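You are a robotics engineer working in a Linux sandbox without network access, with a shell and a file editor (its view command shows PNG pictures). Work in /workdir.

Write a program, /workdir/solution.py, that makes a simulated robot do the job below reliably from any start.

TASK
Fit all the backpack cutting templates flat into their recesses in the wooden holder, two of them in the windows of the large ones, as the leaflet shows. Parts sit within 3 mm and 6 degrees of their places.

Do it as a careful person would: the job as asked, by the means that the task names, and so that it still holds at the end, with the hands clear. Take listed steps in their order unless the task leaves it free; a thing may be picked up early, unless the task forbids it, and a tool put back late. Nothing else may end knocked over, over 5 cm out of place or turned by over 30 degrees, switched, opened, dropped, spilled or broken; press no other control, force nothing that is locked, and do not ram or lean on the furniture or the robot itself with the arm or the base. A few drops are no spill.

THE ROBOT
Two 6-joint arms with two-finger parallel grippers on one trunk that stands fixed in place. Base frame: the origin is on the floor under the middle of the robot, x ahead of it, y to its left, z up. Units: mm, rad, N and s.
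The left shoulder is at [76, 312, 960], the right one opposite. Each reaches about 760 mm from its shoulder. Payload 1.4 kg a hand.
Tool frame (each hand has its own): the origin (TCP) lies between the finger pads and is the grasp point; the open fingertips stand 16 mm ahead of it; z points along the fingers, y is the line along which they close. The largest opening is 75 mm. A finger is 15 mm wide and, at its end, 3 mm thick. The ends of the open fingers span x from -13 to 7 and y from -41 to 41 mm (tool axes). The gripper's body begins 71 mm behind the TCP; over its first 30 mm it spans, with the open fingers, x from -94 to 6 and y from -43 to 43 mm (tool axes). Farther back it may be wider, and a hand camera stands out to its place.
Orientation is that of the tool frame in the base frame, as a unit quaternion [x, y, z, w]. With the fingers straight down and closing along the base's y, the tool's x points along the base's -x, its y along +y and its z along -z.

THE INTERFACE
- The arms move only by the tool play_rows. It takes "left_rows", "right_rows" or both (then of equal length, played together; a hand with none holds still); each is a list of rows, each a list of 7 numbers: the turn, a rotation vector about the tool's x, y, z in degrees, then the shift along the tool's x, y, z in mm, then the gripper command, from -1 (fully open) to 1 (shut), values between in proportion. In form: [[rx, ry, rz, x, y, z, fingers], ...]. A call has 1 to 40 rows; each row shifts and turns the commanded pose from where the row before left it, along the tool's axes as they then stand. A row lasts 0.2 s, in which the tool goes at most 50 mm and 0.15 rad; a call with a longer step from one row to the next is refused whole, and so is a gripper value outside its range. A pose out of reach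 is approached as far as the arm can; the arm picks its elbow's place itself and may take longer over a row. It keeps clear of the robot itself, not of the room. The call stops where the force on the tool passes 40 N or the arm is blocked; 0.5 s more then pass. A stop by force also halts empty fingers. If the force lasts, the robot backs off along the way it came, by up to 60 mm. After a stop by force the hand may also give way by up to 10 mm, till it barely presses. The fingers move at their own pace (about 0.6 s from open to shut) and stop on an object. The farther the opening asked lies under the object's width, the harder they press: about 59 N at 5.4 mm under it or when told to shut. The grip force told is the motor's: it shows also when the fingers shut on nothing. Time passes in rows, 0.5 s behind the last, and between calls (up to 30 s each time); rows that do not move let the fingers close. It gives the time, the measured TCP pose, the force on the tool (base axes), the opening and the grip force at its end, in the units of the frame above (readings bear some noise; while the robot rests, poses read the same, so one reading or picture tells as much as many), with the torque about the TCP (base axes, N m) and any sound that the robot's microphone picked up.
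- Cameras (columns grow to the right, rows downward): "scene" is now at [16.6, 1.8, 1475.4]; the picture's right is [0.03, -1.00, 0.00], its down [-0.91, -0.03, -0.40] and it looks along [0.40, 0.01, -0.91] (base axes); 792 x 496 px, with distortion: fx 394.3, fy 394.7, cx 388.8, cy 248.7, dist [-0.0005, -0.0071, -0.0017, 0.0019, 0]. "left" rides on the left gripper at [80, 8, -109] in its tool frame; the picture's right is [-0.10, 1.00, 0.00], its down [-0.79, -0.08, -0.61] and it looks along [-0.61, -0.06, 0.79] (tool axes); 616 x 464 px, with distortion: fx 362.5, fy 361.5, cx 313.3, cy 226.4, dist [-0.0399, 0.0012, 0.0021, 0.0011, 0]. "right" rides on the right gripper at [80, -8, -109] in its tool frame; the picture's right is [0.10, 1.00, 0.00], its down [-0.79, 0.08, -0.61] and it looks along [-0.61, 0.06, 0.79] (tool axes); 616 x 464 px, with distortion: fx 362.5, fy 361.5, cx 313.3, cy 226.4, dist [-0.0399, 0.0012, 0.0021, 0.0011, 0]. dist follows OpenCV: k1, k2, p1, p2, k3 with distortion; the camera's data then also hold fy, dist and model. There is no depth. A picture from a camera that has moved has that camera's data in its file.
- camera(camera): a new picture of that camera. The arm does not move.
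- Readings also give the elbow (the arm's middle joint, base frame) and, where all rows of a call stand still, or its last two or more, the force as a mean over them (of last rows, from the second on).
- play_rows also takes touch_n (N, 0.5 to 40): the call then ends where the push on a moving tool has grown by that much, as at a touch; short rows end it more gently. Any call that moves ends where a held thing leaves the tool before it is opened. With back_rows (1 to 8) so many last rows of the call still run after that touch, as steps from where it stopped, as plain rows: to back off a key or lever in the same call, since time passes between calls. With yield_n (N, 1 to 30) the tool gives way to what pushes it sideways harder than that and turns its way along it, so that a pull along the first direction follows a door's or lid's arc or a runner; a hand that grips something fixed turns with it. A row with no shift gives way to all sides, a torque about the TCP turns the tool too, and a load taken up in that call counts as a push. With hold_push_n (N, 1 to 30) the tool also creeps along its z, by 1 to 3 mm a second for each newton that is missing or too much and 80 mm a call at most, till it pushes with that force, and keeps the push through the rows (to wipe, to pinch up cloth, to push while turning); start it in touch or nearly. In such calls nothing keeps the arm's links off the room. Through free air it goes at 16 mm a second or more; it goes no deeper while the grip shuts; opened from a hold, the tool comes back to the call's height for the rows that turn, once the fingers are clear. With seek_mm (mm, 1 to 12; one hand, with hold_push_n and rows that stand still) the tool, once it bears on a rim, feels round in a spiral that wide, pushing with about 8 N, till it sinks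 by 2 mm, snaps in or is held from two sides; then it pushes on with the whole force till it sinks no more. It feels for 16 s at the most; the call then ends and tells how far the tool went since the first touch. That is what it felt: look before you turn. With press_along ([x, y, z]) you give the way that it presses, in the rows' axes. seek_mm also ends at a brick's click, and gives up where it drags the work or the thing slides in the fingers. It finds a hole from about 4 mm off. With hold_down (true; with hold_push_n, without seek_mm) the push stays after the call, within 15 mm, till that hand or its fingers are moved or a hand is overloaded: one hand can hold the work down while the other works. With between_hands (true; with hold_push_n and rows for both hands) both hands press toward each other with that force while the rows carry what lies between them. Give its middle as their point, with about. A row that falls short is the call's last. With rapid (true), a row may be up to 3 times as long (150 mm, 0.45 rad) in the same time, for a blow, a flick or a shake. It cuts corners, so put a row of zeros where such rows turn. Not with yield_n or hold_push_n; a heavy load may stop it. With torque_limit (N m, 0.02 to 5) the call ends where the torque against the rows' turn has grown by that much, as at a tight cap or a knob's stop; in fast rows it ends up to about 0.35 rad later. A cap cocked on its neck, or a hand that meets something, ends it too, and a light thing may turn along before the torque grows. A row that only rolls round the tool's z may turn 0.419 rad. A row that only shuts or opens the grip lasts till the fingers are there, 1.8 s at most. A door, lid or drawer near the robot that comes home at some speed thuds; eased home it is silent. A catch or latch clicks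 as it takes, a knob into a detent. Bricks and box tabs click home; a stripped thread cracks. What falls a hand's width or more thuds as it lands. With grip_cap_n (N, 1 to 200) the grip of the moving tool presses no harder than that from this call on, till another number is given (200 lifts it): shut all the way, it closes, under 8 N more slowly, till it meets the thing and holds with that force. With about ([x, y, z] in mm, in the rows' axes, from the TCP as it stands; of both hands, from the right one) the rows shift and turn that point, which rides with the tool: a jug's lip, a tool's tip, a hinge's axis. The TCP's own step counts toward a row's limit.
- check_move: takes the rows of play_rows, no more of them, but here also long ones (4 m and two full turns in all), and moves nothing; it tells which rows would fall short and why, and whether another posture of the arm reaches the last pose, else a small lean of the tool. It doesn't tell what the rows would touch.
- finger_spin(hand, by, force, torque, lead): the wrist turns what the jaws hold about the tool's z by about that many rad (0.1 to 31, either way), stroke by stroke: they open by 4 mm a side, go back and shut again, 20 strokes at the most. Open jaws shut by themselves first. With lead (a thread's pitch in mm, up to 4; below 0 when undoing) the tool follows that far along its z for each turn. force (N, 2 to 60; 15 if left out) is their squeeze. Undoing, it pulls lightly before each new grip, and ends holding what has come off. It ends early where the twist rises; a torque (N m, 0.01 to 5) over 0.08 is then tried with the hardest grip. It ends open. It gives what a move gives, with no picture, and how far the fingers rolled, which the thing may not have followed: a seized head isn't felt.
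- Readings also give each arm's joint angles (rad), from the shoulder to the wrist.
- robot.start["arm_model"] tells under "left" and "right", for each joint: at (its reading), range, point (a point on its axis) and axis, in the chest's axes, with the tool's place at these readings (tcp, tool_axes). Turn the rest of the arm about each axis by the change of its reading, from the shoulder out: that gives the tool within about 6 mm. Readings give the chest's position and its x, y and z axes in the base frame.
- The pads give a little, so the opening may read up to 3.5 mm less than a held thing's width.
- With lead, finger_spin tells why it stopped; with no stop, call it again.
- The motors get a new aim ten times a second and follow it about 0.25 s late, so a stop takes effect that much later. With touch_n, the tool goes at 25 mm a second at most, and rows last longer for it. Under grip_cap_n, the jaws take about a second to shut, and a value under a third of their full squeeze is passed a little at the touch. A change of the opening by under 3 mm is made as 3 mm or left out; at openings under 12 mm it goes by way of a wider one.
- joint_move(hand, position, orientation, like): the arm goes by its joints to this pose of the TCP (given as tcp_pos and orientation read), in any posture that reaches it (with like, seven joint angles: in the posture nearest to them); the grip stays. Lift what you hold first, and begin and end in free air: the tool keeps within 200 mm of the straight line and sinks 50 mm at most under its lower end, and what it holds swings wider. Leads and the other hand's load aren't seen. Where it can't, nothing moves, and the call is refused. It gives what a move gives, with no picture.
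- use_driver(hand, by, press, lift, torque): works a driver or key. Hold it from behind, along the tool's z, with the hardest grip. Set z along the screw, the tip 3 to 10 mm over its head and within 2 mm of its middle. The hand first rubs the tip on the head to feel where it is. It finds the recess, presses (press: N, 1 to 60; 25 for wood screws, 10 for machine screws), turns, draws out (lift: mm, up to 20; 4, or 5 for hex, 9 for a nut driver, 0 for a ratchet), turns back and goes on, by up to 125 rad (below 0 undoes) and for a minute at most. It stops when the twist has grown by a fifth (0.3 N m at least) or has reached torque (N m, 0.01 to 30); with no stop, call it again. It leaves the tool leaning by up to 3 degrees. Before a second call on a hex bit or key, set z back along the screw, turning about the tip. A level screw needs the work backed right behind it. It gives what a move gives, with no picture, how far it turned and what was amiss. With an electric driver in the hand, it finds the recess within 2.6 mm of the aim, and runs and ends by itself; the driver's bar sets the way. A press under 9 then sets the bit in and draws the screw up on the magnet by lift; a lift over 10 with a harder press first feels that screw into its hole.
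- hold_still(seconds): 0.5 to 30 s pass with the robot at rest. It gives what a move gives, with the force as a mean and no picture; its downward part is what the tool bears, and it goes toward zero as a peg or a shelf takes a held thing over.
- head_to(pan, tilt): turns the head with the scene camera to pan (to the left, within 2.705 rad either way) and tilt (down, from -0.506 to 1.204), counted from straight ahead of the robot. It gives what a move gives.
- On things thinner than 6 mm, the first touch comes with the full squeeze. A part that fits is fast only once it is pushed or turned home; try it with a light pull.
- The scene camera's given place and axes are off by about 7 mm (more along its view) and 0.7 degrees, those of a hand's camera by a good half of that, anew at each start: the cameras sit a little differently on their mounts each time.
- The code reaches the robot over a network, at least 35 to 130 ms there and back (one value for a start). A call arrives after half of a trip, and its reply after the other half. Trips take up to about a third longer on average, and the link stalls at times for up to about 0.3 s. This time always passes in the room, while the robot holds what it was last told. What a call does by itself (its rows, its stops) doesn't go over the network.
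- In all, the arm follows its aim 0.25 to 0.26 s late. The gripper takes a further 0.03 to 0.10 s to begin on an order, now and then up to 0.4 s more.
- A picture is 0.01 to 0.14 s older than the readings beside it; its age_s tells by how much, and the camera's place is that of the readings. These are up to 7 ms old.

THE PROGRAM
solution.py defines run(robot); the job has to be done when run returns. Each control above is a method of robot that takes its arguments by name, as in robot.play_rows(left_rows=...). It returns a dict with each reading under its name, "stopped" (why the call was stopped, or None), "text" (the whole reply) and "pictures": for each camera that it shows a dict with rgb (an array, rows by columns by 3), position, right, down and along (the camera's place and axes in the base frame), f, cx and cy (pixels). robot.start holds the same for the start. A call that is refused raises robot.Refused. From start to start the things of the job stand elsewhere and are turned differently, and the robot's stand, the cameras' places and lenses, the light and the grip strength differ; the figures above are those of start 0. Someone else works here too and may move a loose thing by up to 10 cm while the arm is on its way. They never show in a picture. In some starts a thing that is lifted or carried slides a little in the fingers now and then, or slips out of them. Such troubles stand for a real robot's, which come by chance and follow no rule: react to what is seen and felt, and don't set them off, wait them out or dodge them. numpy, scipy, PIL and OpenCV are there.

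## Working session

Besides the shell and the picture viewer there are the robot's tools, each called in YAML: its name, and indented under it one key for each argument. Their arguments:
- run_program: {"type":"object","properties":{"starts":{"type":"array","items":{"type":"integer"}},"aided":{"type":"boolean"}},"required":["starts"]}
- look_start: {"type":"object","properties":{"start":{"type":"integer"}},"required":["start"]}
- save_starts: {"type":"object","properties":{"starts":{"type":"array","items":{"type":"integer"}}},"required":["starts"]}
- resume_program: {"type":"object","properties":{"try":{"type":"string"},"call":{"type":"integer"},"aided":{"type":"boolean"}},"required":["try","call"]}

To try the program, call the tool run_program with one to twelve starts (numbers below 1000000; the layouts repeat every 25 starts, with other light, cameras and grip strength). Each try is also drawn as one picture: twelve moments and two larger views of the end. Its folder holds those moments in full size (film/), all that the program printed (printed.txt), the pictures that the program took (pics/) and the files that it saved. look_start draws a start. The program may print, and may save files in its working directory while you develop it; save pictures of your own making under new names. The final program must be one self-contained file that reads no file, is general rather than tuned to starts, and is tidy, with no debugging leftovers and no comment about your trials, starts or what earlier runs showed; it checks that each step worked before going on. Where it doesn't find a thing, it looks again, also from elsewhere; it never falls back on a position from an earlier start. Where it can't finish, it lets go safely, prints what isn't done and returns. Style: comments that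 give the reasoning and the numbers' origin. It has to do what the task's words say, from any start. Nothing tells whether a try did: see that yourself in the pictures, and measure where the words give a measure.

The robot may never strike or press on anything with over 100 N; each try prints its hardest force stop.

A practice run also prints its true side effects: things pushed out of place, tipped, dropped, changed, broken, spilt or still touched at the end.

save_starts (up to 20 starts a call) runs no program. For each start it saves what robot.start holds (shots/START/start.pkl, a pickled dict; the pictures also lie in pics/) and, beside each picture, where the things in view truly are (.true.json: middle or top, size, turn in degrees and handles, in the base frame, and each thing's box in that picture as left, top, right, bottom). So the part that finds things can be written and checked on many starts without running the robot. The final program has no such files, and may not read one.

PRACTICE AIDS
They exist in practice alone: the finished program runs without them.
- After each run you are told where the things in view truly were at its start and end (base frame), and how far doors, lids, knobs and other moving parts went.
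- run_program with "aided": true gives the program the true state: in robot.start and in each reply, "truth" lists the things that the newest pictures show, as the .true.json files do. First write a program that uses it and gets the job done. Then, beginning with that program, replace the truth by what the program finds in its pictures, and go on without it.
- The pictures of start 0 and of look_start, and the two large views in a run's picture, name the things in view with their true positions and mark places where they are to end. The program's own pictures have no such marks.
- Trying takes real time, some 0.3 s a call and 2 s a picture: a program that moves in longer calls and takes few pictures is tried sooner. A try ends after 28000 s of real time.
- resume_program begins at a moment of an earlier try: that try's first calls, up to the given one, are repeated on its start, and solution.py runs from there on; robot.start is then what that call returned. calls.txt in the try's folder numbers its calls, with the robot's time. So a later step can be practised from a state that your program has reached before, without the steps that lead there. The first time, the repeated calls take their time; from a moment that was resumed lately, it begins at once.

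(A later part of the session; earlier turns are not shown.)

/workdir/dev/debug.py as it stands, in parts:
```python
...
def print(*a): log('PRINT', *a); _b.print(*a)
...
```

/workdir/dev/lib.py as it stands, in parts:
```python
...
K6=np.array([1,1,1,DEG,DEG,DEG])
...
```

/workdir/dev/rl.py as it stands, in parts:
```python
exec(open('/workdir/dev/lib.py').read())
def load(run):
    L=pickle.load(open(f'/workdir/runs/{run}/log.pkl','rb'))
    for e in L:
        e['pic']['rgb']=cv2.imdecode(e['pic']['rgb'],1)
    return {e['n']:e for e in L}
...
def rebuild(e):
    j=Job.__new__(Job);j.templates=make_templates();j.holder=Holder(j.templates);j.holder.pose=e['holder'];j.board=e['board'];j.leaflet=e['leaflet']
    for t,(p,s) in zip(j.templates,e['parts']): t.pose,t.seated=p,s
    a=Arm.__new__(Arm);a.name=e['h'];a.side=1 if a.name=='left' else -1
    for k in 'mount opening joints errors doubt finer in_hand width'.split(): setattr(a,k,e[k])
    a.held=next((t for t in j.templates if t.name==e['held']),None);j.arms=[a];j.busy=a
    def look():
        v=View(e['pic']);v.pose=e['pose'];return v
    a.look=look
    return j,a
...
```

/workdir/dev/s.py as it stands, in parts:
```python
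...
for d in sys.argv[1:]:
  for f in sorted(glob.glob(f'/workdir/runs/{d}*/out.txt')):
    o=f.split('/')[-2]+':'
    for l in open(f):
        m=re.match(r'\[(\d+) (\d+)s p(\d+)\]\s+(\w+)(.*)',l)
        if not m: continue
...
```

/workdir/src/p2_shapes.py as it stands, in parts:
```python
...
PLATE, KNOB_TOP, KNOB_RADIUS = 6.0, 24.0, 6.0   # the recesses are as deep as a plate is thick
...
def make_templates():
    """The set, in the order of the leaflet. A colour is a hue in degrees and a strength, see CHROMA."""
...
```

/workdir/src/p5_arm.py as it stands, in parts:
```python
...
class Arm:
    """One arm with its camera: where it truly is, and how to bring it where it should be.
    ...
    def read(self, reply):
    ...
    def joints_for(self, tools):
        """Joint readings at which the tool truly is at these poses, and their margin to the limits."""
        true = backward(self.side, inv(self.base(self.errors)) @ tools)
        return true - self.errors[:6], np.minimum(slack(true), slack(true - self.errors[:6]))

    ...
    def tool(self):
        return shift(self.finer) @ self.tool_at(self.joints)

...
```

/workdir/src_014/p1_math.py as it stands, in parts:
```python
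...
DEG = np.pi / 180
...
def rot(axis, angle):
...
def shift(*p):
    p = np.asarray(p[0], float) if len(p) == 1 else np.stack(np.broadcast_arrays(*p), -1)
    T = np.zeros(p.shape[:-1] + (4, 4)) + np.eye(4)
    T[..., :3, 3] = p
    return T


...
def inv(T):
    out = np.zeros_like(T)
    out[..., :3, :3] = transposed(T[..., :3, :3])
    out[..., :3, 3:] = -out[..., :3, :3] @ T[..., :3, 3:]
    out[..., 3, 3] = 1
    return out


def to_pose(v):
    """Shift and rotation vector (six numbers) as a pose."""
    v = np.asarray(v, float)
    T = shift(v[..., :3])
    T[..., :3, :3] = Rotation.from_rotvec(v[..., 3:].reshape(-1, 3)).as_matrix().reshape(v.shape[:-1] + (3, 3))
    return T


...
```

View /workdir/v/c1.png

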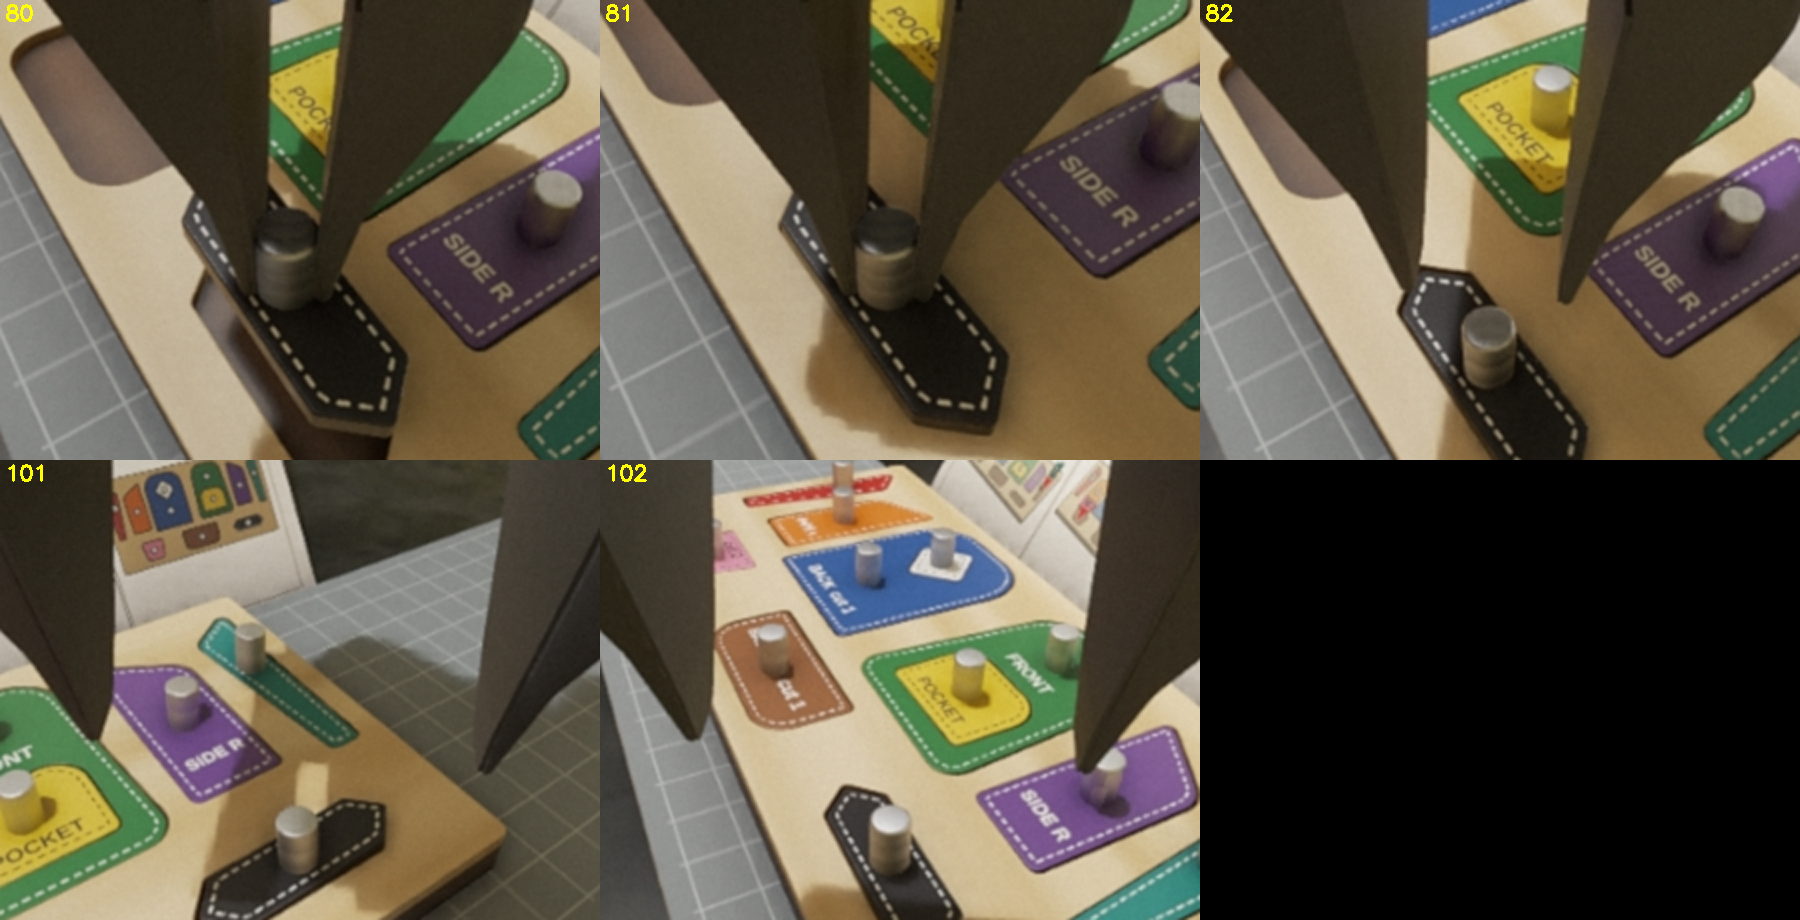

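```bash
cd /workdir; export OMP_NUM_THREADS=1 OPENBLAS_NUM_THREADS=1; cat > dev/k4.py <<'E'
exec(open('/workdir/dev/lib.py').read())
import re
R=[]
for d in sys.argv[1:]:
  for f in sorted(glob.glob(f'/workdir/runs/{d}*/out.txt')):
    run=f.split('/')[-2];L={e['n']:e for e in pickle.load(open(f.replace('out.txt','log.pkl'),'rb'))};hop=0
    for l in open(f):
        m=re.match(r'\[(\d+) (\d+)s p(\d+)\]\s+(\w+)(.*)',l)
        if not m: continue
        if m[4]=='over': hop=0
        if m[4]=='down':
            e=L[int(m[3])];v=[float(x) for x in re.findall(r'-?\d+\.?\d*(?:e-?\d+)?',m[5])];hop+=1
            q=next((q for q in e['truth'] or [] if q['name'].startswith(e['held'])),None)
            if q is None: continue
            t=[t for t in make_templates() if t.name==e['held']][0] if 0 else None
            R.append(dict(run=run,p=int(m[3]),name=e['held'],h=e['h'],v=np.array(v[:6]),out=v[6],hmax=v[7],z=q['centre'][2]-792,tilt=q.get('tilt',0),hop=hop,joints=e['joints'],cam=e['pose'],holder=e['holder'],tool=e['pose']@inv(e['mount']),in_hand=e['in_hand']))
pickle.dump(R,open('/workdir/v/k4.pkl','wb'))
for n in dict.fromkeys(r['name'] for r in R):
    a=[r for r in R if r['name']==n];d=np.array([r['v'][2]-r['z'] for r in a]);i=np.array([r['z']<=1 for r in a])
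    print(f"{n:13} n {len(a)} first-hit {np.mean([r['z']<=2 for r in a if r['hop']==1]):.2f} bias in {d[i].mean():.2f}±{d[i].std():.2f} out {d[~i].mean() if (~i).any() else 0:.2f}±{d[~i].std() if (~i).any() else 0:.2f}")
for z in range(-1,9):
    a=sorted(r['hmax'] for r in R if r['z']==z)
    if a: print('true',z,len(a),a if len(a)<40 else np.percentile(a,[0,10,50,90,97,100]))
for k in range(1,8): 
    a=[r['z']<=2 for r in R if r['hop']==k]
    if a: print('hop',k,len(a),round(np.mean(a),2))
for r in R:
    if r['z']>1:
        s=1 if r['h']=='left' else -1;az=-s*r['joints'][0];Rz=rot(2,-az)[:2,:2]@r['holder'][:2,:2]
        t=r['tool']@r['in_hand'];Rz=rot(2,-az)[:2,:2]@t[:2,:2]
        print(r['run'][-2:],r['p'],r['name'][:10].ljust(10),r['h'][0],'hop',r['hop'],'true',r['z'],r['tilt'],'radial/tang',(Rz@r['v'][:2]).round(1),r['v'][2:].round(1),r['hmax'],'q3 %.0f'%(r['joints'][2]/DEG))
E
python dev/k4.py 017
```

```text
front panel   n 14 first-hit 0.83 bias in 0.20±0.20 out -0.33±0.42
back panel    n 15 first-hit 0.83 bias in 0.45±0.17 out 0.07±0.30
lash patch    n 17 first-hit 0.77 bias in 0.19±0.52 out 0.56±0.56
front pocket  n 16 first-hit 0.75 bias in 0.25±0.32 out 0.97±0.30
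left gusset   n 23 first-hit 0.38 bias in 0.98±0.49 out -0.09±0.63
right gusset  n 16 first-hit 0.67 bias in 0.77±0.36 out -0.21±0.53
left strap    n 22 first-hit 0.25 bias in 0.38±0.66 out -0.14±0.51
right strap   n 14 first-hit 0.67 bias in 0.24±0.59 out -0.71±0.78
handle        n 18 first-hit 0.58 bias in 0.23±0.53 out -0.87±0.73
side pocket   n 19 first-hit 0.50 bias in -0.10±0.68 out -0.64±0.65
bag floor     n 24 first-hit 0.33 bias in 0.81±0.42 out -0.11±0.55
true 0 116 [-0.9 -0.   0.7  1.3  1.7  2.1]
true 1 5 [0.5, 0.6, 1.7, 1.8, 2.1]
true 2 5 [1.5, 1.6, 3.0, 3.6, 4.2]
true 3 1 [3.3]
true 4 20 [3.2, 3.9, 3.9, 3.9, 3.9, 4.1, 4.3, 4.3, 4.3, 4.3, 4.4, 4.6, 4.6, 4.6, 4.7, 4.7, 4.9, 5.0, 5.6, 5.8]
true 5 19 [2.9, 3.1, 3.8, 4.4, 4.4, 4.5, 4.5, 4.9, 5.0, 5.1, 5.5, 5.6, 5.9, 6.0, 6.0, 6.1, 6.2, 6.7, 6.8]
true 6 32 [4.5, 4.9, 5.0, 5.1, 5.1, 5.2, 5.3, 5.4, 5.4, 5.5, 5.5, 5.6, 5.7, 5.7, 5.9, 6.0, 6.1, 6.1, 6.1, 6.1, 6.2, 6.2, 6.3, 6.4, 6.4, 6.4, 6.4, 6.4, 6.6, 6.9, 7.0, 7.3]
hop 1 134 0.6
hop 2 46 0.76
hop 3 12 0.67
hop 4 3 0.33
hop 5 2 0.5
hop 6 1 1.0
27 52 lash patch l hop 1 true 6.0 1 radial/tang [3.3 5.2] [ 6.2 -0.6 -0.2  0.7] 6.4 q3 58
27 66 left gusse l hop 1 true 6.0 1 radial/tang [-0.5  3.9] [5.4 0.  0.9 0.6] 5.7 q3 57
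27 86 left strap l hop 1 true 6.0 1 radial/tang [0.9 2.3] [ 4.9  0.2  0.5 -0. ] 5.1 q3 51
27 87 left strap l hop 2 true 5.0 1 radial/tang [0.6 1. ] [ 4.2  0.3  0.9 -0.1] 4.5 q3 51
27 88 left strap l hop 3 true 3.0 1 radial/tang [-0.8 -0.6] [ 3.1 -0.1  0.2  0.6] 3.3 q3 52
27 101 handle     l hop 1 true 6.0 0 radial/tang [0.2 5. ] [ 5.2  0.   0.  -0.6] 5.2 q3 46
27 102 handle     l hop 2 true 5.0 1 radial/tang [-0.5  2.3] [5.5 0.7 0.8 0.4] 6.0 q3 44
27 103 handle     l hop 3 true 6.0 0 radial/tang [ 2.8 -0.9] [ 5.8  0.5  0.3 -0.2] 6.0 q3 42
27 116 side pocke l hop 1 true 6.0 1 radial/tang [0.1 3.9] [ 5.9 -0.3  0.4  0.6] 6.1 q3 85
27 122 bag floor  l hop 1 true 6.0 0 radial/tang [0.6 4.9] [ 5.3 -0.7  0.1  1.5] 5.6 q3 68
27 123 bag floor  l hop 2 true 5.0 1 radial/tang [0.1 2.4] [ 3.8 -0.4  0.8 -0.6] 4.4 q3 68
28 68 left strap l hop 1 true 4.0 2 radial/tang [ 1.5 -0.1] [ 3.6  0.3  0.4 -0.3] 3.9 q3 48
28 83 side pocke r hop 1 true 5.0 0 radial/tang [-0.4  0.4] [ 3.7  0.3  0.1 -0.3] 3.8 q3 63
28 91 bag floor  r hop 1 true 4.0 0 radial/tang [-0.7 -0.9] [ 4.  -1.4 -0.3  0.3] 4.6 q3 63
29 60 front pock r hop 1 true 4.0 1 radial/tang [-0.5 -1.2] [ 5.4  0.5 -0.7 -0.9] 5.8 q3 62
29 69 left gusse r hop 1 true 6.0 1 radial/tang [-4.8 -1.7] [ 4.3 -0.1 -0.5 -0.2] 4.5 q3 62
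29 82 right guss r hop 1 true 5.0 1 radial/tang [-2.5 -2.1] [ 4.3  0.  -0.6  0.1] 4.5 q3 65
29 88 left strap l hop 1 true 4.0 1 radial/tang [-0.8  0.4] [ 4.8 -0.2  0.1  0.3] 5.0 q3 52
29 124 bag floor  l hop 1 true 6.0 1 radial/tang [-1.2  7.4] [6.7 0.  0.8 0.7] 7.3 q3 51
29 125 bag floor  l hop 2 true 6.0 1 radial/tang [-2.9  4.6] [ 5.6 -0.8  0.7  0.2] 6.2 q3 53
29 126 bag floor  l hop 3 true 5.0 1 radial/tang [0.2 1.7] [ 4.7 -0.   0.5 -0. ] 5.0 q3 54
29 127 bag floor  l hop 4 true 5.0 2 radial/tang [0.8 1.3] [ 5.2 -0.1  0.7  0.3] 5.6 q3 54
29 128 bag floor  l hop 5 true 4.0 2 radial/tang [0.5 1.7] [ 4.8  0.6  0.8 -0.1] 5.6 q3 55
30 55 left gusse l hop 1 true 5.0 1 radial/tang [1.5 2.6] [5.3 0.7 0.9 0. ] 6.0 q3 61
30 69 left strap l hop 1 true 6.0 0 radial/tang [0.6 2.7] [ 5.6 -0.1  2.2  0.2] 6.1 q3 60
30 78 right stra r hop 1 true 2.0 1 radial/tang [-0.6  0.5] [ 1.3 -0.2 -0.1 -0.1] 1.5 q3 65
30 90 side pocke r hop 1 true 6.0 1 radial/tang [-2.8 -1.9] [ 6.   0.3 -0.6  0.2] 6.3 q3 51
33 33 front pane r hop 1 true 4.0 0 radial/tang [-0.8  0.9] [ 4.1  0.4 -0.1  0.4] 4.3 q3 64
33 72 left strap l hop 1 true 4.0 0 radial/tang [-0.2  0.6] [ 4.2 -0.5 -0.  -0.3] 4.7 q3 58
33 73 left strap l hop 2 true 5.0 0 radial/tang [ 1.3 -0.7] [ 5.6  0.4  0.  -0.1] 5.9 q3 58
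33 79 right stra r hop 1 true 4.0 1 radial/tang [-0.5  0. ] [ 3.1 -0.1  0.6  0.3] 3.2 q3 82
34 50 back panel r hop 1 true 5.0 1 radial/tang [-3.5  0.1] [ 5.5 -2.  -0.1  0.2] 6.7 q3 49
34 51 back panel r hop 2 true 5.0 1 radial/tang [-0.5  1.3] [ 4.8 -0.2  0.3  0.2] 5.1 q3 53
34 62 front pock r hop 1 true 5.0 1 radial/tang [-2.   0.7] [6.  0.5 0.  0.8] 6.2 q3 55
34 71 left gusse l hop 1 true 6.0 0 radial/tang [-0.7  3.3] [ 6.1 -0.2  0.3  0.2] 6.4 q3 43
34 72 left gusse l hop 2 true 4.0 0 radial/tang [ 1.1 -0.6] [ 4.3 -0.2 -0.1 -0.3] 4.4 q3 43
34 73 left gusse l hop 3 true 6.0 0 radial/tang [ 2.6 -1.9] [ 6.5 -0.4  0.4 -0.2] 6.9 q3 43
34 74 left gusse l hop 4 true 4.0 0 radial/tang [ 0.5 -1.2] [ 4.4 -0.5 -0.1  0.2] 4.7 q3 50
34 99 right stra r hop 1 true 6.0 1 radial/tang [-0.9 -3.3] [ 5.2 -0.  -0.9 -0.2] 5.3 q3 40
34 108 handle     r hop 1 true 6.0 0 radial/tang [-2.7 -2.2] [ 4.9 -1.3 -0.6 -0.2] 5.4 q3 99
34 117 side pocke r hop 1 true 6.0 1 radial/tang [-1.3  0.9] [ 4.1 -2.  -1.3 -0.8] 5.0 q3 49
34 118 side pocke r hop 2 true 6.0 1 radial/tang [-1.3  0.2] [ 5.2 -0.7 -0.2  1.1] 5.4 q3 56
34 127 bag floor  r hop 1 true 6.0 1 radial/tang [-3.2 -3. ] [ 5.7 -0.7 -0.3 -0. ] 6.1 q3 53
37 66 left gusse r hop 1 true 4.0 1 radial/tang [ 0.8 -0.1] [ 3.4  0.4 -0.8 -0.2] 3.9 q3 44
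37 71 left gusse l hop 1 true 6.0 0 radial/tang [-1.7  2.5] [ 6.3 -0.2 -0.   0.3] 6.4 q3 69
37 93 right stra r hop 1 true 5.0 1 radial/tang [-0.5  0. ] [ 2.8 -0.  -0.6 -0.1] 2.9 q3 48
37 111 bag floor  l hop 1 true 4.0 0 radial/tang [-0.3  0.9] [ 3.7  0.4  0.1 -0.2] 3.9 q3 35
38 45 back panel l hop 1 true 6.0 1 radial/tang [-0.2  3.8] [5.9 0.2 0.3 0.4] 6.4 q3 43
38 54 lash patch l hop 1 true 6.0 0 radial/tang [2.6 5.2] [ 6.   0.  -0.2  0.6] 6.1 q3 49
38 68 left gusse l hop 1 true 6.0 1 radial/tang [0.9 3.5] [6.2 0.  0.2 0.6] 6.2 q3 45
38 77 right guss r hop 1 true 5.0 1 radial/tang [-1.7 -2.9] [ 5.4 -0.1  0.1 -0.3] 5.5 q3 51
38 86 left strap l hop 1 true 6.0 1 radial/tang [-1.5  3.3] [ 5.8 -0.   0.4  0.4] 5.9 q3 50
38 92 right stra r hop 1 true 4.0 1 radial/tang [ 0.9 -1. ] [ 3.9  0.6  0.2 -0.8] 4.3 q3 49
38 93 right stra r hop 2 true 2.0 2 radial/tang [ 0.4 -0.2] [ 2.5  0.8 -0.1 -0.3] 3.0 q3 48
38 101 handle     r hop 1 true 6.0 0 radial/tang [-1.5 -2.5] [ 4.7  0.3 -0.4 -0.1] 4.9 q3 68
38 107 side pocke r hop 1 true 6.0 0 radial/tang [-2.4  2. ] [ 6.2  0.5 -0.2  0.2] 6.4 q3 47
38 108 side pocke r hop 2 true 6.0 1 radial/tang [-1.5  2.3] [ 5.6 -0.2 -0.1  0.5] 5.7 q3 46
38 114 bag floor  l hop 1 true 4.0 1 radial/tang [-0.5  1.4] [4.3 0.1 0.3 0.5] 4.6 q3 50
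39 32 front pane r hop 1 true 5.0 2 radial/tang [-3.5 -0.3] [ 4.2 -1.2 -0.6 -0. ] 6.1 q3 61
39 67 right guss r hop 1 true 6.0 1 radial/tang [-0.3 -3.3] [ 5.2 -0.4 -0.2 -0.9] 5.5 q3 51
39 76 left strap l hop 1 true 4.0 0 radial/tang [-0.9  0.8] [ 4.   0.1 -0.1 -0.3] 4.1 q3 47
39 90 handle     r hop 1 true 6.0 1 radial/tang [-2.3 -2.3] [ 5.  -0.2 -0.2 -0.2] 5.1 q3 74
39 101 bag floor  l hop 1 true 6.0 1 radial/tang [-3.7 -1.4] [ 6.3 -0.3 -0.4 -0.2] 6.6 q3 47
45 46 lash patch r hop 1 true 4.0 0 radial/tang [-0.4  0.4] [ 4.2  0.   0.1 -0.3] 4.3 q3 48
45 47 lash patch r hop 2 true 6.0 2 radial/tang [5.  0.1] [ 6.7 -0.8 -0.4 -0.6] 7.0 q3 47
45 89 side pocke l hop 1 true 5.0 1 radial/tang [-0.5  1. ] [ 4.2 -0.5  0.2  0.1] 4.4 q3 97
46 60 front pock r hop 1 true 4.0 1 radial/tang [ 0.8 -1.3] [ 4.5  0.8 -0.6  0.9] 4.9 q3 43
46 61 front pock r hop 2 true 5.0 2 radial/tang [ 1.9 -2.9] [ 6.   1.6 -1.   0.6] 6.8 q3 41
46 70 left gusse l hop 1 true 5.0 0 radial/tang [-0.6  0.9] [ 4.8  0.1 -0.2  0. ] 4.9 q3 76
46 82 left strap l hop 1 true 4.0 0 radial/tang [-0.7 -0.8] [ 4.2  0.  -0.1 -0.2] 4.3 q3 52
46 83 left strap l hop 2 true 2.0 3 radial/tang [-0.6 -0.4] [ 1.4 -2.7 -0.1  0.3] 4.2 q3 52
46 104 bag floor  l hop 1 true 6.0 0 radial/tang [-1.5 -2.5] [ 5.4  0.2  0.1 -0.2] 5.5 q3 85
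47 44 lash patch r hop 1 true 2.0 1 radial/tang [-0.5  0.3] [ 3.6 -0.1 -0.   0.2] 3.6 q3 103
47 62 right guss r hop 1 true 4.0 1 radial/tang [-0.8 -0.7] [ 4.2 -0.5  0.   0.2] 4.6 q3 87
47 71 left strap l hop 1 true 4.0 1 radial/tang [-0.9 -0.8] [ 3.8  0.2  0.3 -0.5] 3.9 q3 60
47 76 right stra r hop 1 true 2.0 3 radial/tang [-0.3  0.3] [ 1.4 -0.1 -0.5 -0.5] 1.6 q3 83
47 81 handle     r hop 1 true 5.0 1 radial/tang [-0.5 -1. ] [3.  0.3 0.1 0.4] 3.1 q3 112
```

```bash
cd /workdir; export OMP_NUM_THREADS=1 OPENBLAS_NUM_THREADS=1; cat > dev/k5.py <<'E'
exec(open('/workdir/dev/lib.py').read())
import re
def nums(s): return np.array([float(x) for x in re.findall(r'-?\d+\.?\d*(?:e-?\d+)?',s)])
def arm_of(e):
    a=Arm.__new__(Arm);a.side=1 if e['h']=='left' else -1
    for k in 'mount opening joints errors doubt finer in_hand width'.split(): setattr(a,k,e[k])
    return a
R=[]
for f in sorted(glob.glob(f'/workdir/runs/{sys.argv[1]}*/out.txt')):
    run=f.split('/')[-2];L={e['n']:e for e in pickle.load(open(f.replace('out.txt','log.pkl'),'rb'))};st=None
    for l in open(f):
        m=re.match(r'\[(\d+) (\d+)s p(\d+)\]\s+(\w+)(.*)',l)
        if not m: continue
        p=int(m[3])
        if m[4]=='over': st=(p,to_pose(nums(m[5])*K6))
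        if m[4]=='down' and st:
            p0,rel0=st;st=None;e0,e1=L[p0],L[p];a0,a1=arm_of(e0),arm_of(e1);ih=e1['in_hand']
            target=a0.tool@ih@inv(rel0)@shift(0,0,PLATE)@inv(ih);qg=a0.joints_for(target)[0];q1=a1.joints_for(a1.tool)[0]
            rel1=to_pose(nums(m[5])[:6]*K6);seat=a0.tool@ih@inv(rel0);Rz=rot(2,a0.side*e1['joints'][0])[:3,:3]
            read=Rz@((a1.tool@ih)[:3,3]-seat[:3,3]);seen=Rz@seat[:3,:3]@rel1[:3,3];s=np.array([1,-a0.side,1])
            prev=L[p0-1]['joints'] if p0-1 in L else e0['joints']
            R.append((run,p,e0['h'],(q1-qg)/DEG,read*s,(seen-read)*s,np.sign(e0['joints']-prev),(qg-e0['joints'])/DEG))
            if len(sys.argv)>2: print(run[-2:],p,e0['h'][0],'dq',((q1-qg)/DEG).round(1),'read',(read*s).round(1),'hidden',((seen-read)*s).round(1),'came',np.sign(e0['joints']-prev).astype(int),'go',R[-1][-1].round(1))
for j in range(6):
  for sg in (1,-1):
    a=[r for r in R if r[6][j]==sg];print('joint',j+1,'came',sg,len(a),'read',np.mean([r[4] for r in a],0),np.std([r[4] for r in a],0),'hidden',np.mean([r[5] for r in a],0),np.std([r[5] for r in a],0))
for run in sorted({r[0] for r in R}):
  print(run,*[ (h,sg,np.array([r[5][1] for r in R if r[0]==run and r[2]==h and r[6][0]==sg]).round(1)) for h in ('left','right') for sg in (1,-1)])
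print(np.mean([r[3] for r in R],0),np.std([r[3] for r in R],0))
E
python dev/k5.py 017 v | (head -45; echo; tail -26)
```

```text
27 36 r dq [ 0.   0.7  0.5 -1.2 -0.1  0.1] read [ 0.2  0.2 -1.7] hidden [ 0.2 -0.4  1.9] came [ 1  1 -1  1  1  1] go [ 0.6  1.7  1.6 -3.7  0.2  0.4]
27 41 l dq [ 0.   0.3  0.9 -1.2  0.1  0. ] read [-0.3  0.1 -0.5] hidden [-0.4 -0.   0.9] came [ 1 -1  1 -1 -1  1] go [ 1.6  1.6  2.6 -4.2  2.9  0.6]
27 52 l dq [-0.1  0.3 -0.2 -0.5  0.6  0.1] read [ 2.4 -2.4  4.7] hidden [ 0.9 -2.8  1.6] came [-1 -1  1  0  1  1] go [-0.2 -0.3  5.6 -6.6 -0.3  0.2]
27 58 r dq [-0.   0.8  0.  -0.6  0.1  0.1] read [-0.2 -0.7 -0.9] hidden [-0.2  0.2  0.8] came [ 1  1 -1  1 -1 -1] go [ 0.3  2.   3.1 -5.3 -0.3  0.1]
27 66 l dq [-0.  -0.1  0.4 -0.2  0.5  0.2] read [-0.9 -1.7  4.3] hidden [ 0.4 -2.3  1.1] came [-1  1 -1  1  1  1] go [-0.4  1.6  3.8 -5.4 -0.6  0.3]
27 78 r dq [ 0.   0.3  1.2 -1.4  0.   0.1] read [-0.7 -0.  -1.7] hidden [0.2 0.4 2.4] came [ 1  1 -1  1 -1  1] go [ 0.5  0.9  4.6 -5.5 -0.5  0.6]
27 86 l dq [-0.1  0.4 -0.1 -0.4  0.5 -0.1] read [ 1.4 -2.4  3.7] hidden [-0.5  0.1  1.2] came [ 1  1 -1  1 -1 -1] go [ 0.3  1.   4.3 -5.2 -0.4 -0.6]
27 96 r dq [-0.2  0.6  0.7 -1.  -0.2 -0.2] read [-0.6 -1.  -1.9] hidden [0.  0.4 1.9] came [ 1  1 -1  1 -1  1] go [ 0.6  0.   5.2 -5.6 -0.2  1. ]
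27 101 l dq [-0.4  0.9 -1.1  0.6  0.7  0. ] read [-0.4 -5.7  4.1] hidden [0.6 0.7 1. ] came [ 1  1 -1  1 -1 -1] go [ 0.5  0.9  3.6 -4.7 -0.2 -0.7]
27 116 l dq [-0.3  0.6 -0.9  0.5  0.4  0.4] read [ 0.6 -3.8  5.2] hidden [-0.4 -0.1  0.7] came [ 1  1 -1  1 -1 -1] go [ 0.6  2.1  3.2 -5.1 -0.3 -0.5]
27 122 l dq [-0.3  0.7 -1.2  1.   0.4  0.1] read [ 0.8 -4.1  5.4] hidden [-0.1 -0.8 -0.1] came [ 1  1 -1  1 -1  1] go [ 1.2  1.3  4.1 -5.8  0.7  1. ]
28 32 r dq [ 0.1  0.3  1.1 -1.7  0.1  0.1] read [ 0.6  0.7 -0.5] hidden [ 0.  -1.2  1. ] came [ 1 -1 -1  1  1  1] go [ 0.3  2.   2.4 -4.7  0.7  0.2]
28 40 r dq [ 0.2  0.5  0.8 -1.   0.1  0.3] read [-0.9  0.9 -1.3] hidden [ 0.3 -1.2  1.8] came [-1  1 -1  1  0  1] go [-0.1  1.3  3.5 -4.9 -0.4  0.1]
28 45 r dq [-0.   0.1  1.3 -1.4  0.   0.2] read [-0.5 -0.3 -0.2] hidden [-0.   0.6  1. ] came [ 1  1 -1  1 -1  1] go [ 0.8  1.8  2.  -3.8  1.2  1.3]
28 50 r dq [ 0.2  0.7  0.4 -0.9  0.3  0.1] read [-0.3  0.6 -1.2] hidden [0.2 0.2 0.9] came [ 1  1 -1  1 -1 -1] go [-0.1  1.6  3.  -4.5 -0.5 -1.8]
28 55 r dq [ 0.1  0.3  0.9 -1.   0.1  0.2] read [-1.   0.7 -0.6] hidden [ 0.5 -0.5  2.3] came [ 1  1 -1  1 -1  1] go [ 0.3  0.6  4.3 -5.5 -1.5  0.3]
28 63 r dq [ 0.2  0.4  1.1 -1.5  0.1  0.2] read [-1.1  1.  -2.3] hidden [ 0.5 -1.2  3.1] came [-1 -1  1 -1  1 -1] go [ 0.   1.5  2.8 -4.2 -0.3 -0.1]
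28 68 l dq [ 0.   0.   0.9 -1.4 -0.  -0.1] read [1.5 0.3 2.7] hidden [-0.  -0.3  1. ] came [ 1 -1  1 -1 -1 -1] go [ 0.2 -0.5  7.5 -7.3 -0.4  0.1]
28 73 r dq [ 0.1  0.5  0.5 -1.   0.3  0. ] read [ 0.3 -0.3 -0.2] hidden [0.2 0.1 1.5] came [ 1 -1  1  1  1  1] go [ 0.6  0.7  2.6 -4.3  1.   0.4]
28 78 r dq [ 0.1  0.9  0.8 -1.8  0.1 -0.1] read [ 0.1  0.4 -3.1] hidden [-0.3 -2.   2. ] came [-1 -1  1 -1  1  1] go [-0.4  2.5  2.2 -4.4  0.6  0.4]
28 83 r dq [ 0.2 -0.2  1.2 -1.2  0.2  0.1] read [-0.6  1.   2.6] hidden [ 0.2 -0.5  1.1] came [ 1  1 -1  1  1  1] go [ 0.4  1.9  2.5 -4.3  0.6  0.7]
28 91 r dq [ 0.1  0.   0.6 -0.8 -0.   0.2] read [-0.   1.1  3.2] hidden [-0.6 -2.   0.8] came [-1 -1  1 -1  1  1] go [-0.4  1.7  3.2 -4.4 -0.4 -0.2]
29 39 r dq [ 0.2 -0.1  1.8 -1.7  0.3  0.4] read [-1.2  0.2 -1.4] hidden [ 0.8 -0.9  1.4] came [ 1 -1  1 -1 -1  1] go [ 0.5  1.3  3.6 -5.5 -0.2  0.7]
29 47 r dq [ 0.1 -0.1  2.2 -2.   0.3 -0. ] read [-1.9  0.1 -2.2] hidden [ 1.2 -0.5  2.6] came [ 1  1 -1  1  1 -1] go [ 0.4  1.6  1.1 -3.7  0.8  0.1]
29 55 r dq [ 0.1 -0.3  2.  -1.1  0.2 -0.2] read [-3.9 -0.2 -0.6] hidden [2.2 0.6 0.8] came [ 1  1 -1  1  1  1] go [ 0.7  0.9  5.1 -6.9  0.7  1.1]
29 60 r dq [-0.  -0.3  0.9 -0.6  0.1 -0.1] read [-1.2 -0.5  4.4] hidden [ 0.7 -0.8  1. ] came [ 1  1 -1  1 -1  1] go [ 0.5  2.6  2.2 -4.4  0.6  0.7]
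29 69 r dq [-0.  -0.6  1.9 -1.1  0.3  0.1] read [-3.9 -0.9  2.3] hidden [-0.9 -0.7  1.9] came [ 1  1 -1  1  1  1] go [ 0.5  2.   1.9 -5.   1.   1. ]
29 82 r dq [-0.  -0.3  1.2 -0.7  0.1  0. ] read [-2.8 -0.3  3.1] hidden [ 0.3 -1.8  1.2] came [-1  1 -1  1 -1  1] go [ 0.3  2.2  2.3 -4.6  0.1  1. ]
29 88 l dq [ 0.1 -0.3  1.1 -0.9  0.2  0. ] read [-0.7  0.   3.9] hidden [-0.1 -0.4  0.9] came [ 1  1 -1 -1 -1 -1] go [ 0.4  0.3  5.5 -6.8 -0.   0.3]
29 103 r dq [ 0.1  0.4  0.8 -1.1  0.2 -0.2] read [-0.2  0.1 -0.8] hidden [0.1 0.2 1.2] came [ 1 -1 -1  1 -1 -1] go [ 1.9  0.8  4.7 -5.7 -0.2  1.8]
29 112 r dq [ 0.1  0.5  0.5 -1.   0.4  0. ] read [-0.1 -0.5  0.9] hidden [-0.3  0.1  0.9] came [ 1  1 -1  1 -1 -1] go [ 0.   2.   3.3 -5.7 -0.4  0.5]
29 119 r dq [-0.1  0.6  1.2 -1.  -0.2 -0.2] read [-3.  -0.6 -3.8] hidden [ 2.7 -0.1  2.7] came [ 1  1 -1  1 -1  1] go [ 1.   0.8  4.2 -5.1  0.9  1.5]
29 124 l dq [-0.6  0.2 -0.3  0.3  0.3 -0.1] read [-0.7 -6.7  5.2] hidden [-0.4 -0.7  1.5] came [ 1  1 -1  1  1  1] go [ 1.   1.   4.1 -5.8  0.6  0.1]
30 32 r dq [-0.1  0.2  1.1 -1.1  0.   0.3] read [-1.  -0.8 -0.7] hidden [1.2 0.3 1.1] came [ 1  1 -1  1  0  1] go [ 0.9  1.3  2.9 -4.9  0.3  0.6]
30 37 l dq [-0.   0.7  0.2 -0.5  0.1  0.3] read [-0.4 -0.4 -1.1] hidden [0.  0.4 1.5] came [ 1  1 -1  1 -1  1] go [ 0.5  1.   3.8 -5.  -0.5  0.5]
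30 42 r dq [-0.   0.3  0.6 -0.6  0.1  0.1] read [-1.8 -0.3  0.2] hidden [ 0.5  0.7 -0.4] came [ 1  1 -1  1 -1 -1] go [ 0.3  1.8  2.  -4.7 -0.5 -0.2]
30 47 r dq [-0.1  0.4  0.7 -1.   0.1 -0. ] read [-0.6 -0.9 -0. ] hidden [0.1 0.7 0.4] came [ 1  1 -1  1  1  1] go [ 0.3  1.1  3.1 -4.7 -0.3  0.2]
30 55 l dq [ 0.1  0.8 -1.1  0.4  0.6  0.3] read [ 1.5 -0.9  4.4] hidden [-0.  -1.6  0.9] came [-1  1 -1  1  1 -1] go [-0.4  0.4  4.8 -5.8 -0.1 -0.8]
30 64 r dq [ 0.1  0.6  0.4 -0.9 -0.1  0.1] read [-0.2  1.  -0.5] hidden [ 0.5 -1.4  1. ] came [-1  1 -1 -1  1  1] go [ 0.2  2.3  1.8 -4.4  0.   0.5]
30 69 l dq [-0.1  0.4 -0.3  0.1  0.2  0. ] read [ 0.4 -1.1  4.3] hidden [ 0.2 -1.6  1.3] came [ 1 -1  1  1 -1 -1] go [ 0.3  1.3  2.6 -3.5  0.1 -0.6]
30 78 r dq [ 0.2  0.2  0.9 -1.   0.1  0.1] read [-1.1  0.8  0.4] hidden [ 0.6 -0.4  0.9] came [ 1  1 -1  1  1 -1] go [-0.1  2.1  2.3 -4.4 -0.8 -0.8]
30 85 l dq [ 0.1  0.3  0.9 -1.2  0.3  0.2] read [-0.7  0.2 -0.3] hidden [1.  0.1 0.4] came [ 1  1 -1 -1 -1 -1] go [ 0.1  2.1  2.  -4.8 -0.4 -0.5]
30 90 r dq [ 0.1 -0.9  2.2 -1.1  0.8 -0.1] read [-3.4 -1.2  5.1] hidden [ 0.6 -0.6  0.9] came [ 1  1 -1  1  1 -1] go [ 0.1  2.4  0.1 -3.2 -0.7 -0.1]
30 96 l dq [ 0.2  0.9  0.2 -0.7  0.   0. ] read [-0.5  1.2 -2.5] hidden [ 0.5 -1.2  3.2] came [ 1  1 -1  1 -1 -1] go [-0.2  1.5  2.1 -3.6 -0.4 -0.5]
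33 33 r dq [ 0.2  0.4 -0.  -0.2  0.2 -0.1] read [-0.5  0.9  3. ] hidden [-0.4  0.1  1.1] came [ 1  1 -1  1 -1  1] go [ 0.3  1.5  3.6 -5.4  0.1  0.5]

47 91 l dq [ 0.1  0.2  0.9 -1.   0.1  0.2] read [-0.6  0.6 -0.1] hidden [0.6 0.  1.5] came [ 1  1 -1  1 -1  1] go [ 0.8  1.5  2.8 -4.8  0.7  0.8]
joint 1 came 1 98 read [-0.75 -0.01  0.55] [1.06 1.35 2.3 ] hidden [ 0.25 -0.23  1.22] [0.55 0.58 0.69]
joint 1 came -1 36 read [-0.8   0.1   2.11] [1.21 1.17 2.62] hidden [ 0.21 -1.95  1.3 ] [0.43 0.6  0.56]
joint 2 came 1 100 read [-0.88 -0.07  1.08] [1.14 1.43 2.56] hidden [ 0.28 -0.61  1.19] [0.55 0.96 0.67]
joint 2 came -1 32 read [-0.33  0.33  0.52] [0.89 0.8  2.18] hidden [ 0.1  -0.94  1.36] [0.39 0.87 0.62]
joint 3 came 1 26 read [-0.34  0.29  0.58] [0.96 0.84 2.38] hidden [ 0.09 -1.05  1.41] [0.4  0.89 0.64]
joint 3 came -1 107 read [-0.85 -0.04  1.03] [1.11 1.39 2.49] hidden [ 0.28 -0.59  1.2 ] [0.54 0.94 0.66]
joint 4 came 1 105 read [-0.81 -0.06  0.98] [1.11 1.4  2.52] hidden [ 0.26 -0.63  1.21] [0.53 0.96 0.65]
joint 4 came -1 26 read [-0.66  0.47  0.59] [0.92 0.63 2.22] hidden [ 0.17 -0.82  1.34] [0.45 0.8  0.74]
joint 5 came 1 55 read [-0.78  0.11  1.2 ] [1.31 1.37 2.54] hidden [ 0.21 -0.96  1.26] [0.52 0.94 0.61]
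joint 5 came -1 76 read [-0.75 -0.05  0.88] [0.96 1.28 2.45] hidden [ 0.25 -0.52  1.21] [0.51 0.93 0.7 ]
joint 6 came 1 82 read [-0.82 -0.02  0.77] [1.15 1.27 2.44] hidden [ 0.24 -0.73  1.3 ] [0.55 1.01 0.59]
joint 6 came -1 52 read [-0.67  0.09  1.29] [1.02 1.36 2.53] hidden [ 0.24 -0.63  1.14] [0.46 0.87 0.75]
017_start27 ('left', 1, array([-0. ,  0.1,  0.7, -0.1, -0.8])) ('left', -1, array([-2.8, -2.3])) ('right', 1, array([-0.4,  0.2,  0.4,  0.4])) ('right', -1, array([], dtype=float64))
017_start28 ('left', 1, array([-0.3])) ('left', -1, array([], dtype=float64)) ('right', 1, array([-1.2,  0.6,  0.2, -0.5,  0.1, -0.5])) ('right', -1, array([-1.2, -1.2, -2. , -2. ]))
017_start29 ('left', 1, array([-0.4, -0.7])) ('left', -1, array([], dtype=float64)) ('right', 1, array([-0.9, -0.5,  0.6, -0.8, -0.7,  0.2,  0.1, -0.1])) ('right', -1, array([-1.8]))
017_start30 ('left', 1, array([ 0.4, -1.6,  0.1, -1.2])) ('left', -1, array([-1.6])) ('right', 1, array([ 0.3,  0.7,  0.7, -0.4, -0.6])) ('right', -1, array([-1.4]))
017_start33 ('left', 1, array([ 0.3, -0.7, -0.3])) ('left', -1, array([], dtype=float64)) ('right', 1, array([ 0.1, -1.2, -1.5, -0.7,  0.4, -0. , -0.9])) ('right', -1, array([-0.8, -1.4]))
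017_start34 ('left', 1, array([-0.2])) ('left', -1, array([-2.7])) ('right', 1, array([-0.6,  0.3, -0.4,  0.1,  0.8])) ('right', -1, array([-1.1, -3. , -1.6, -1.7]))
017_start37 ('left', 1, array([ 0.7, -0.1])) ('left', -1, array([-2.3])) ('right', 1, array([-1.7,  0. , -0.2,  0.2,  0.6,  0.4])) ('right', -1, array([-1.7, -1.4, -1.1]))
017_start38 ('left', 1, array([0.1])) ('left', -1, array([-2.6, -3.4, -1.7, -2.5])) ('right', 1, array([-0.7, -0.4, -0.8, -0.5])) ('right', -1, array([-2.1, -2.2]))
017_start39 ('left', 1, array([-0.6,  0. ])) ('left', -1, array([-2.8, -2.2])) ('right', 1, array([-1. , -1. ,  0.3,  0.5, -1. ])) ('right', -1, array([-2.2, -1.6]))
017_start45 ('left', 1, array([-0.6, -0. ,  0.2, -0.6,  0.8])) ('left', -1, array([-1.4])) ('right', 1, array([ 0.2, -0.6, -0.8,  0.1, -1.2])) ('right', -1, array([], dtype=float64))
017_start46 ('left', 1, array([-0.8, -0.6,  0. , -0.5,  0.4])) ('left', -1, array([-2.4, -2.3, -2.3])) ('right', 1, array([-0.9,  0.3,  0.6])) ('right', -1, array([], dtype=float64))
017_start47 ('left', 1, array([ 0., -0.,  0.])) ('left', -1, array([], dtype=float64)) ('right', 1, array([-0.3, -0.9, -0. , -0.8, -0.5, -0.2])) ('right', -1, array([-1.9, -1.4]))
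[ 0.06  0.27  0.69 -0.83  0.13  0.04] [0.14 0.51 0.79 0.6  0.19 0.17]
```

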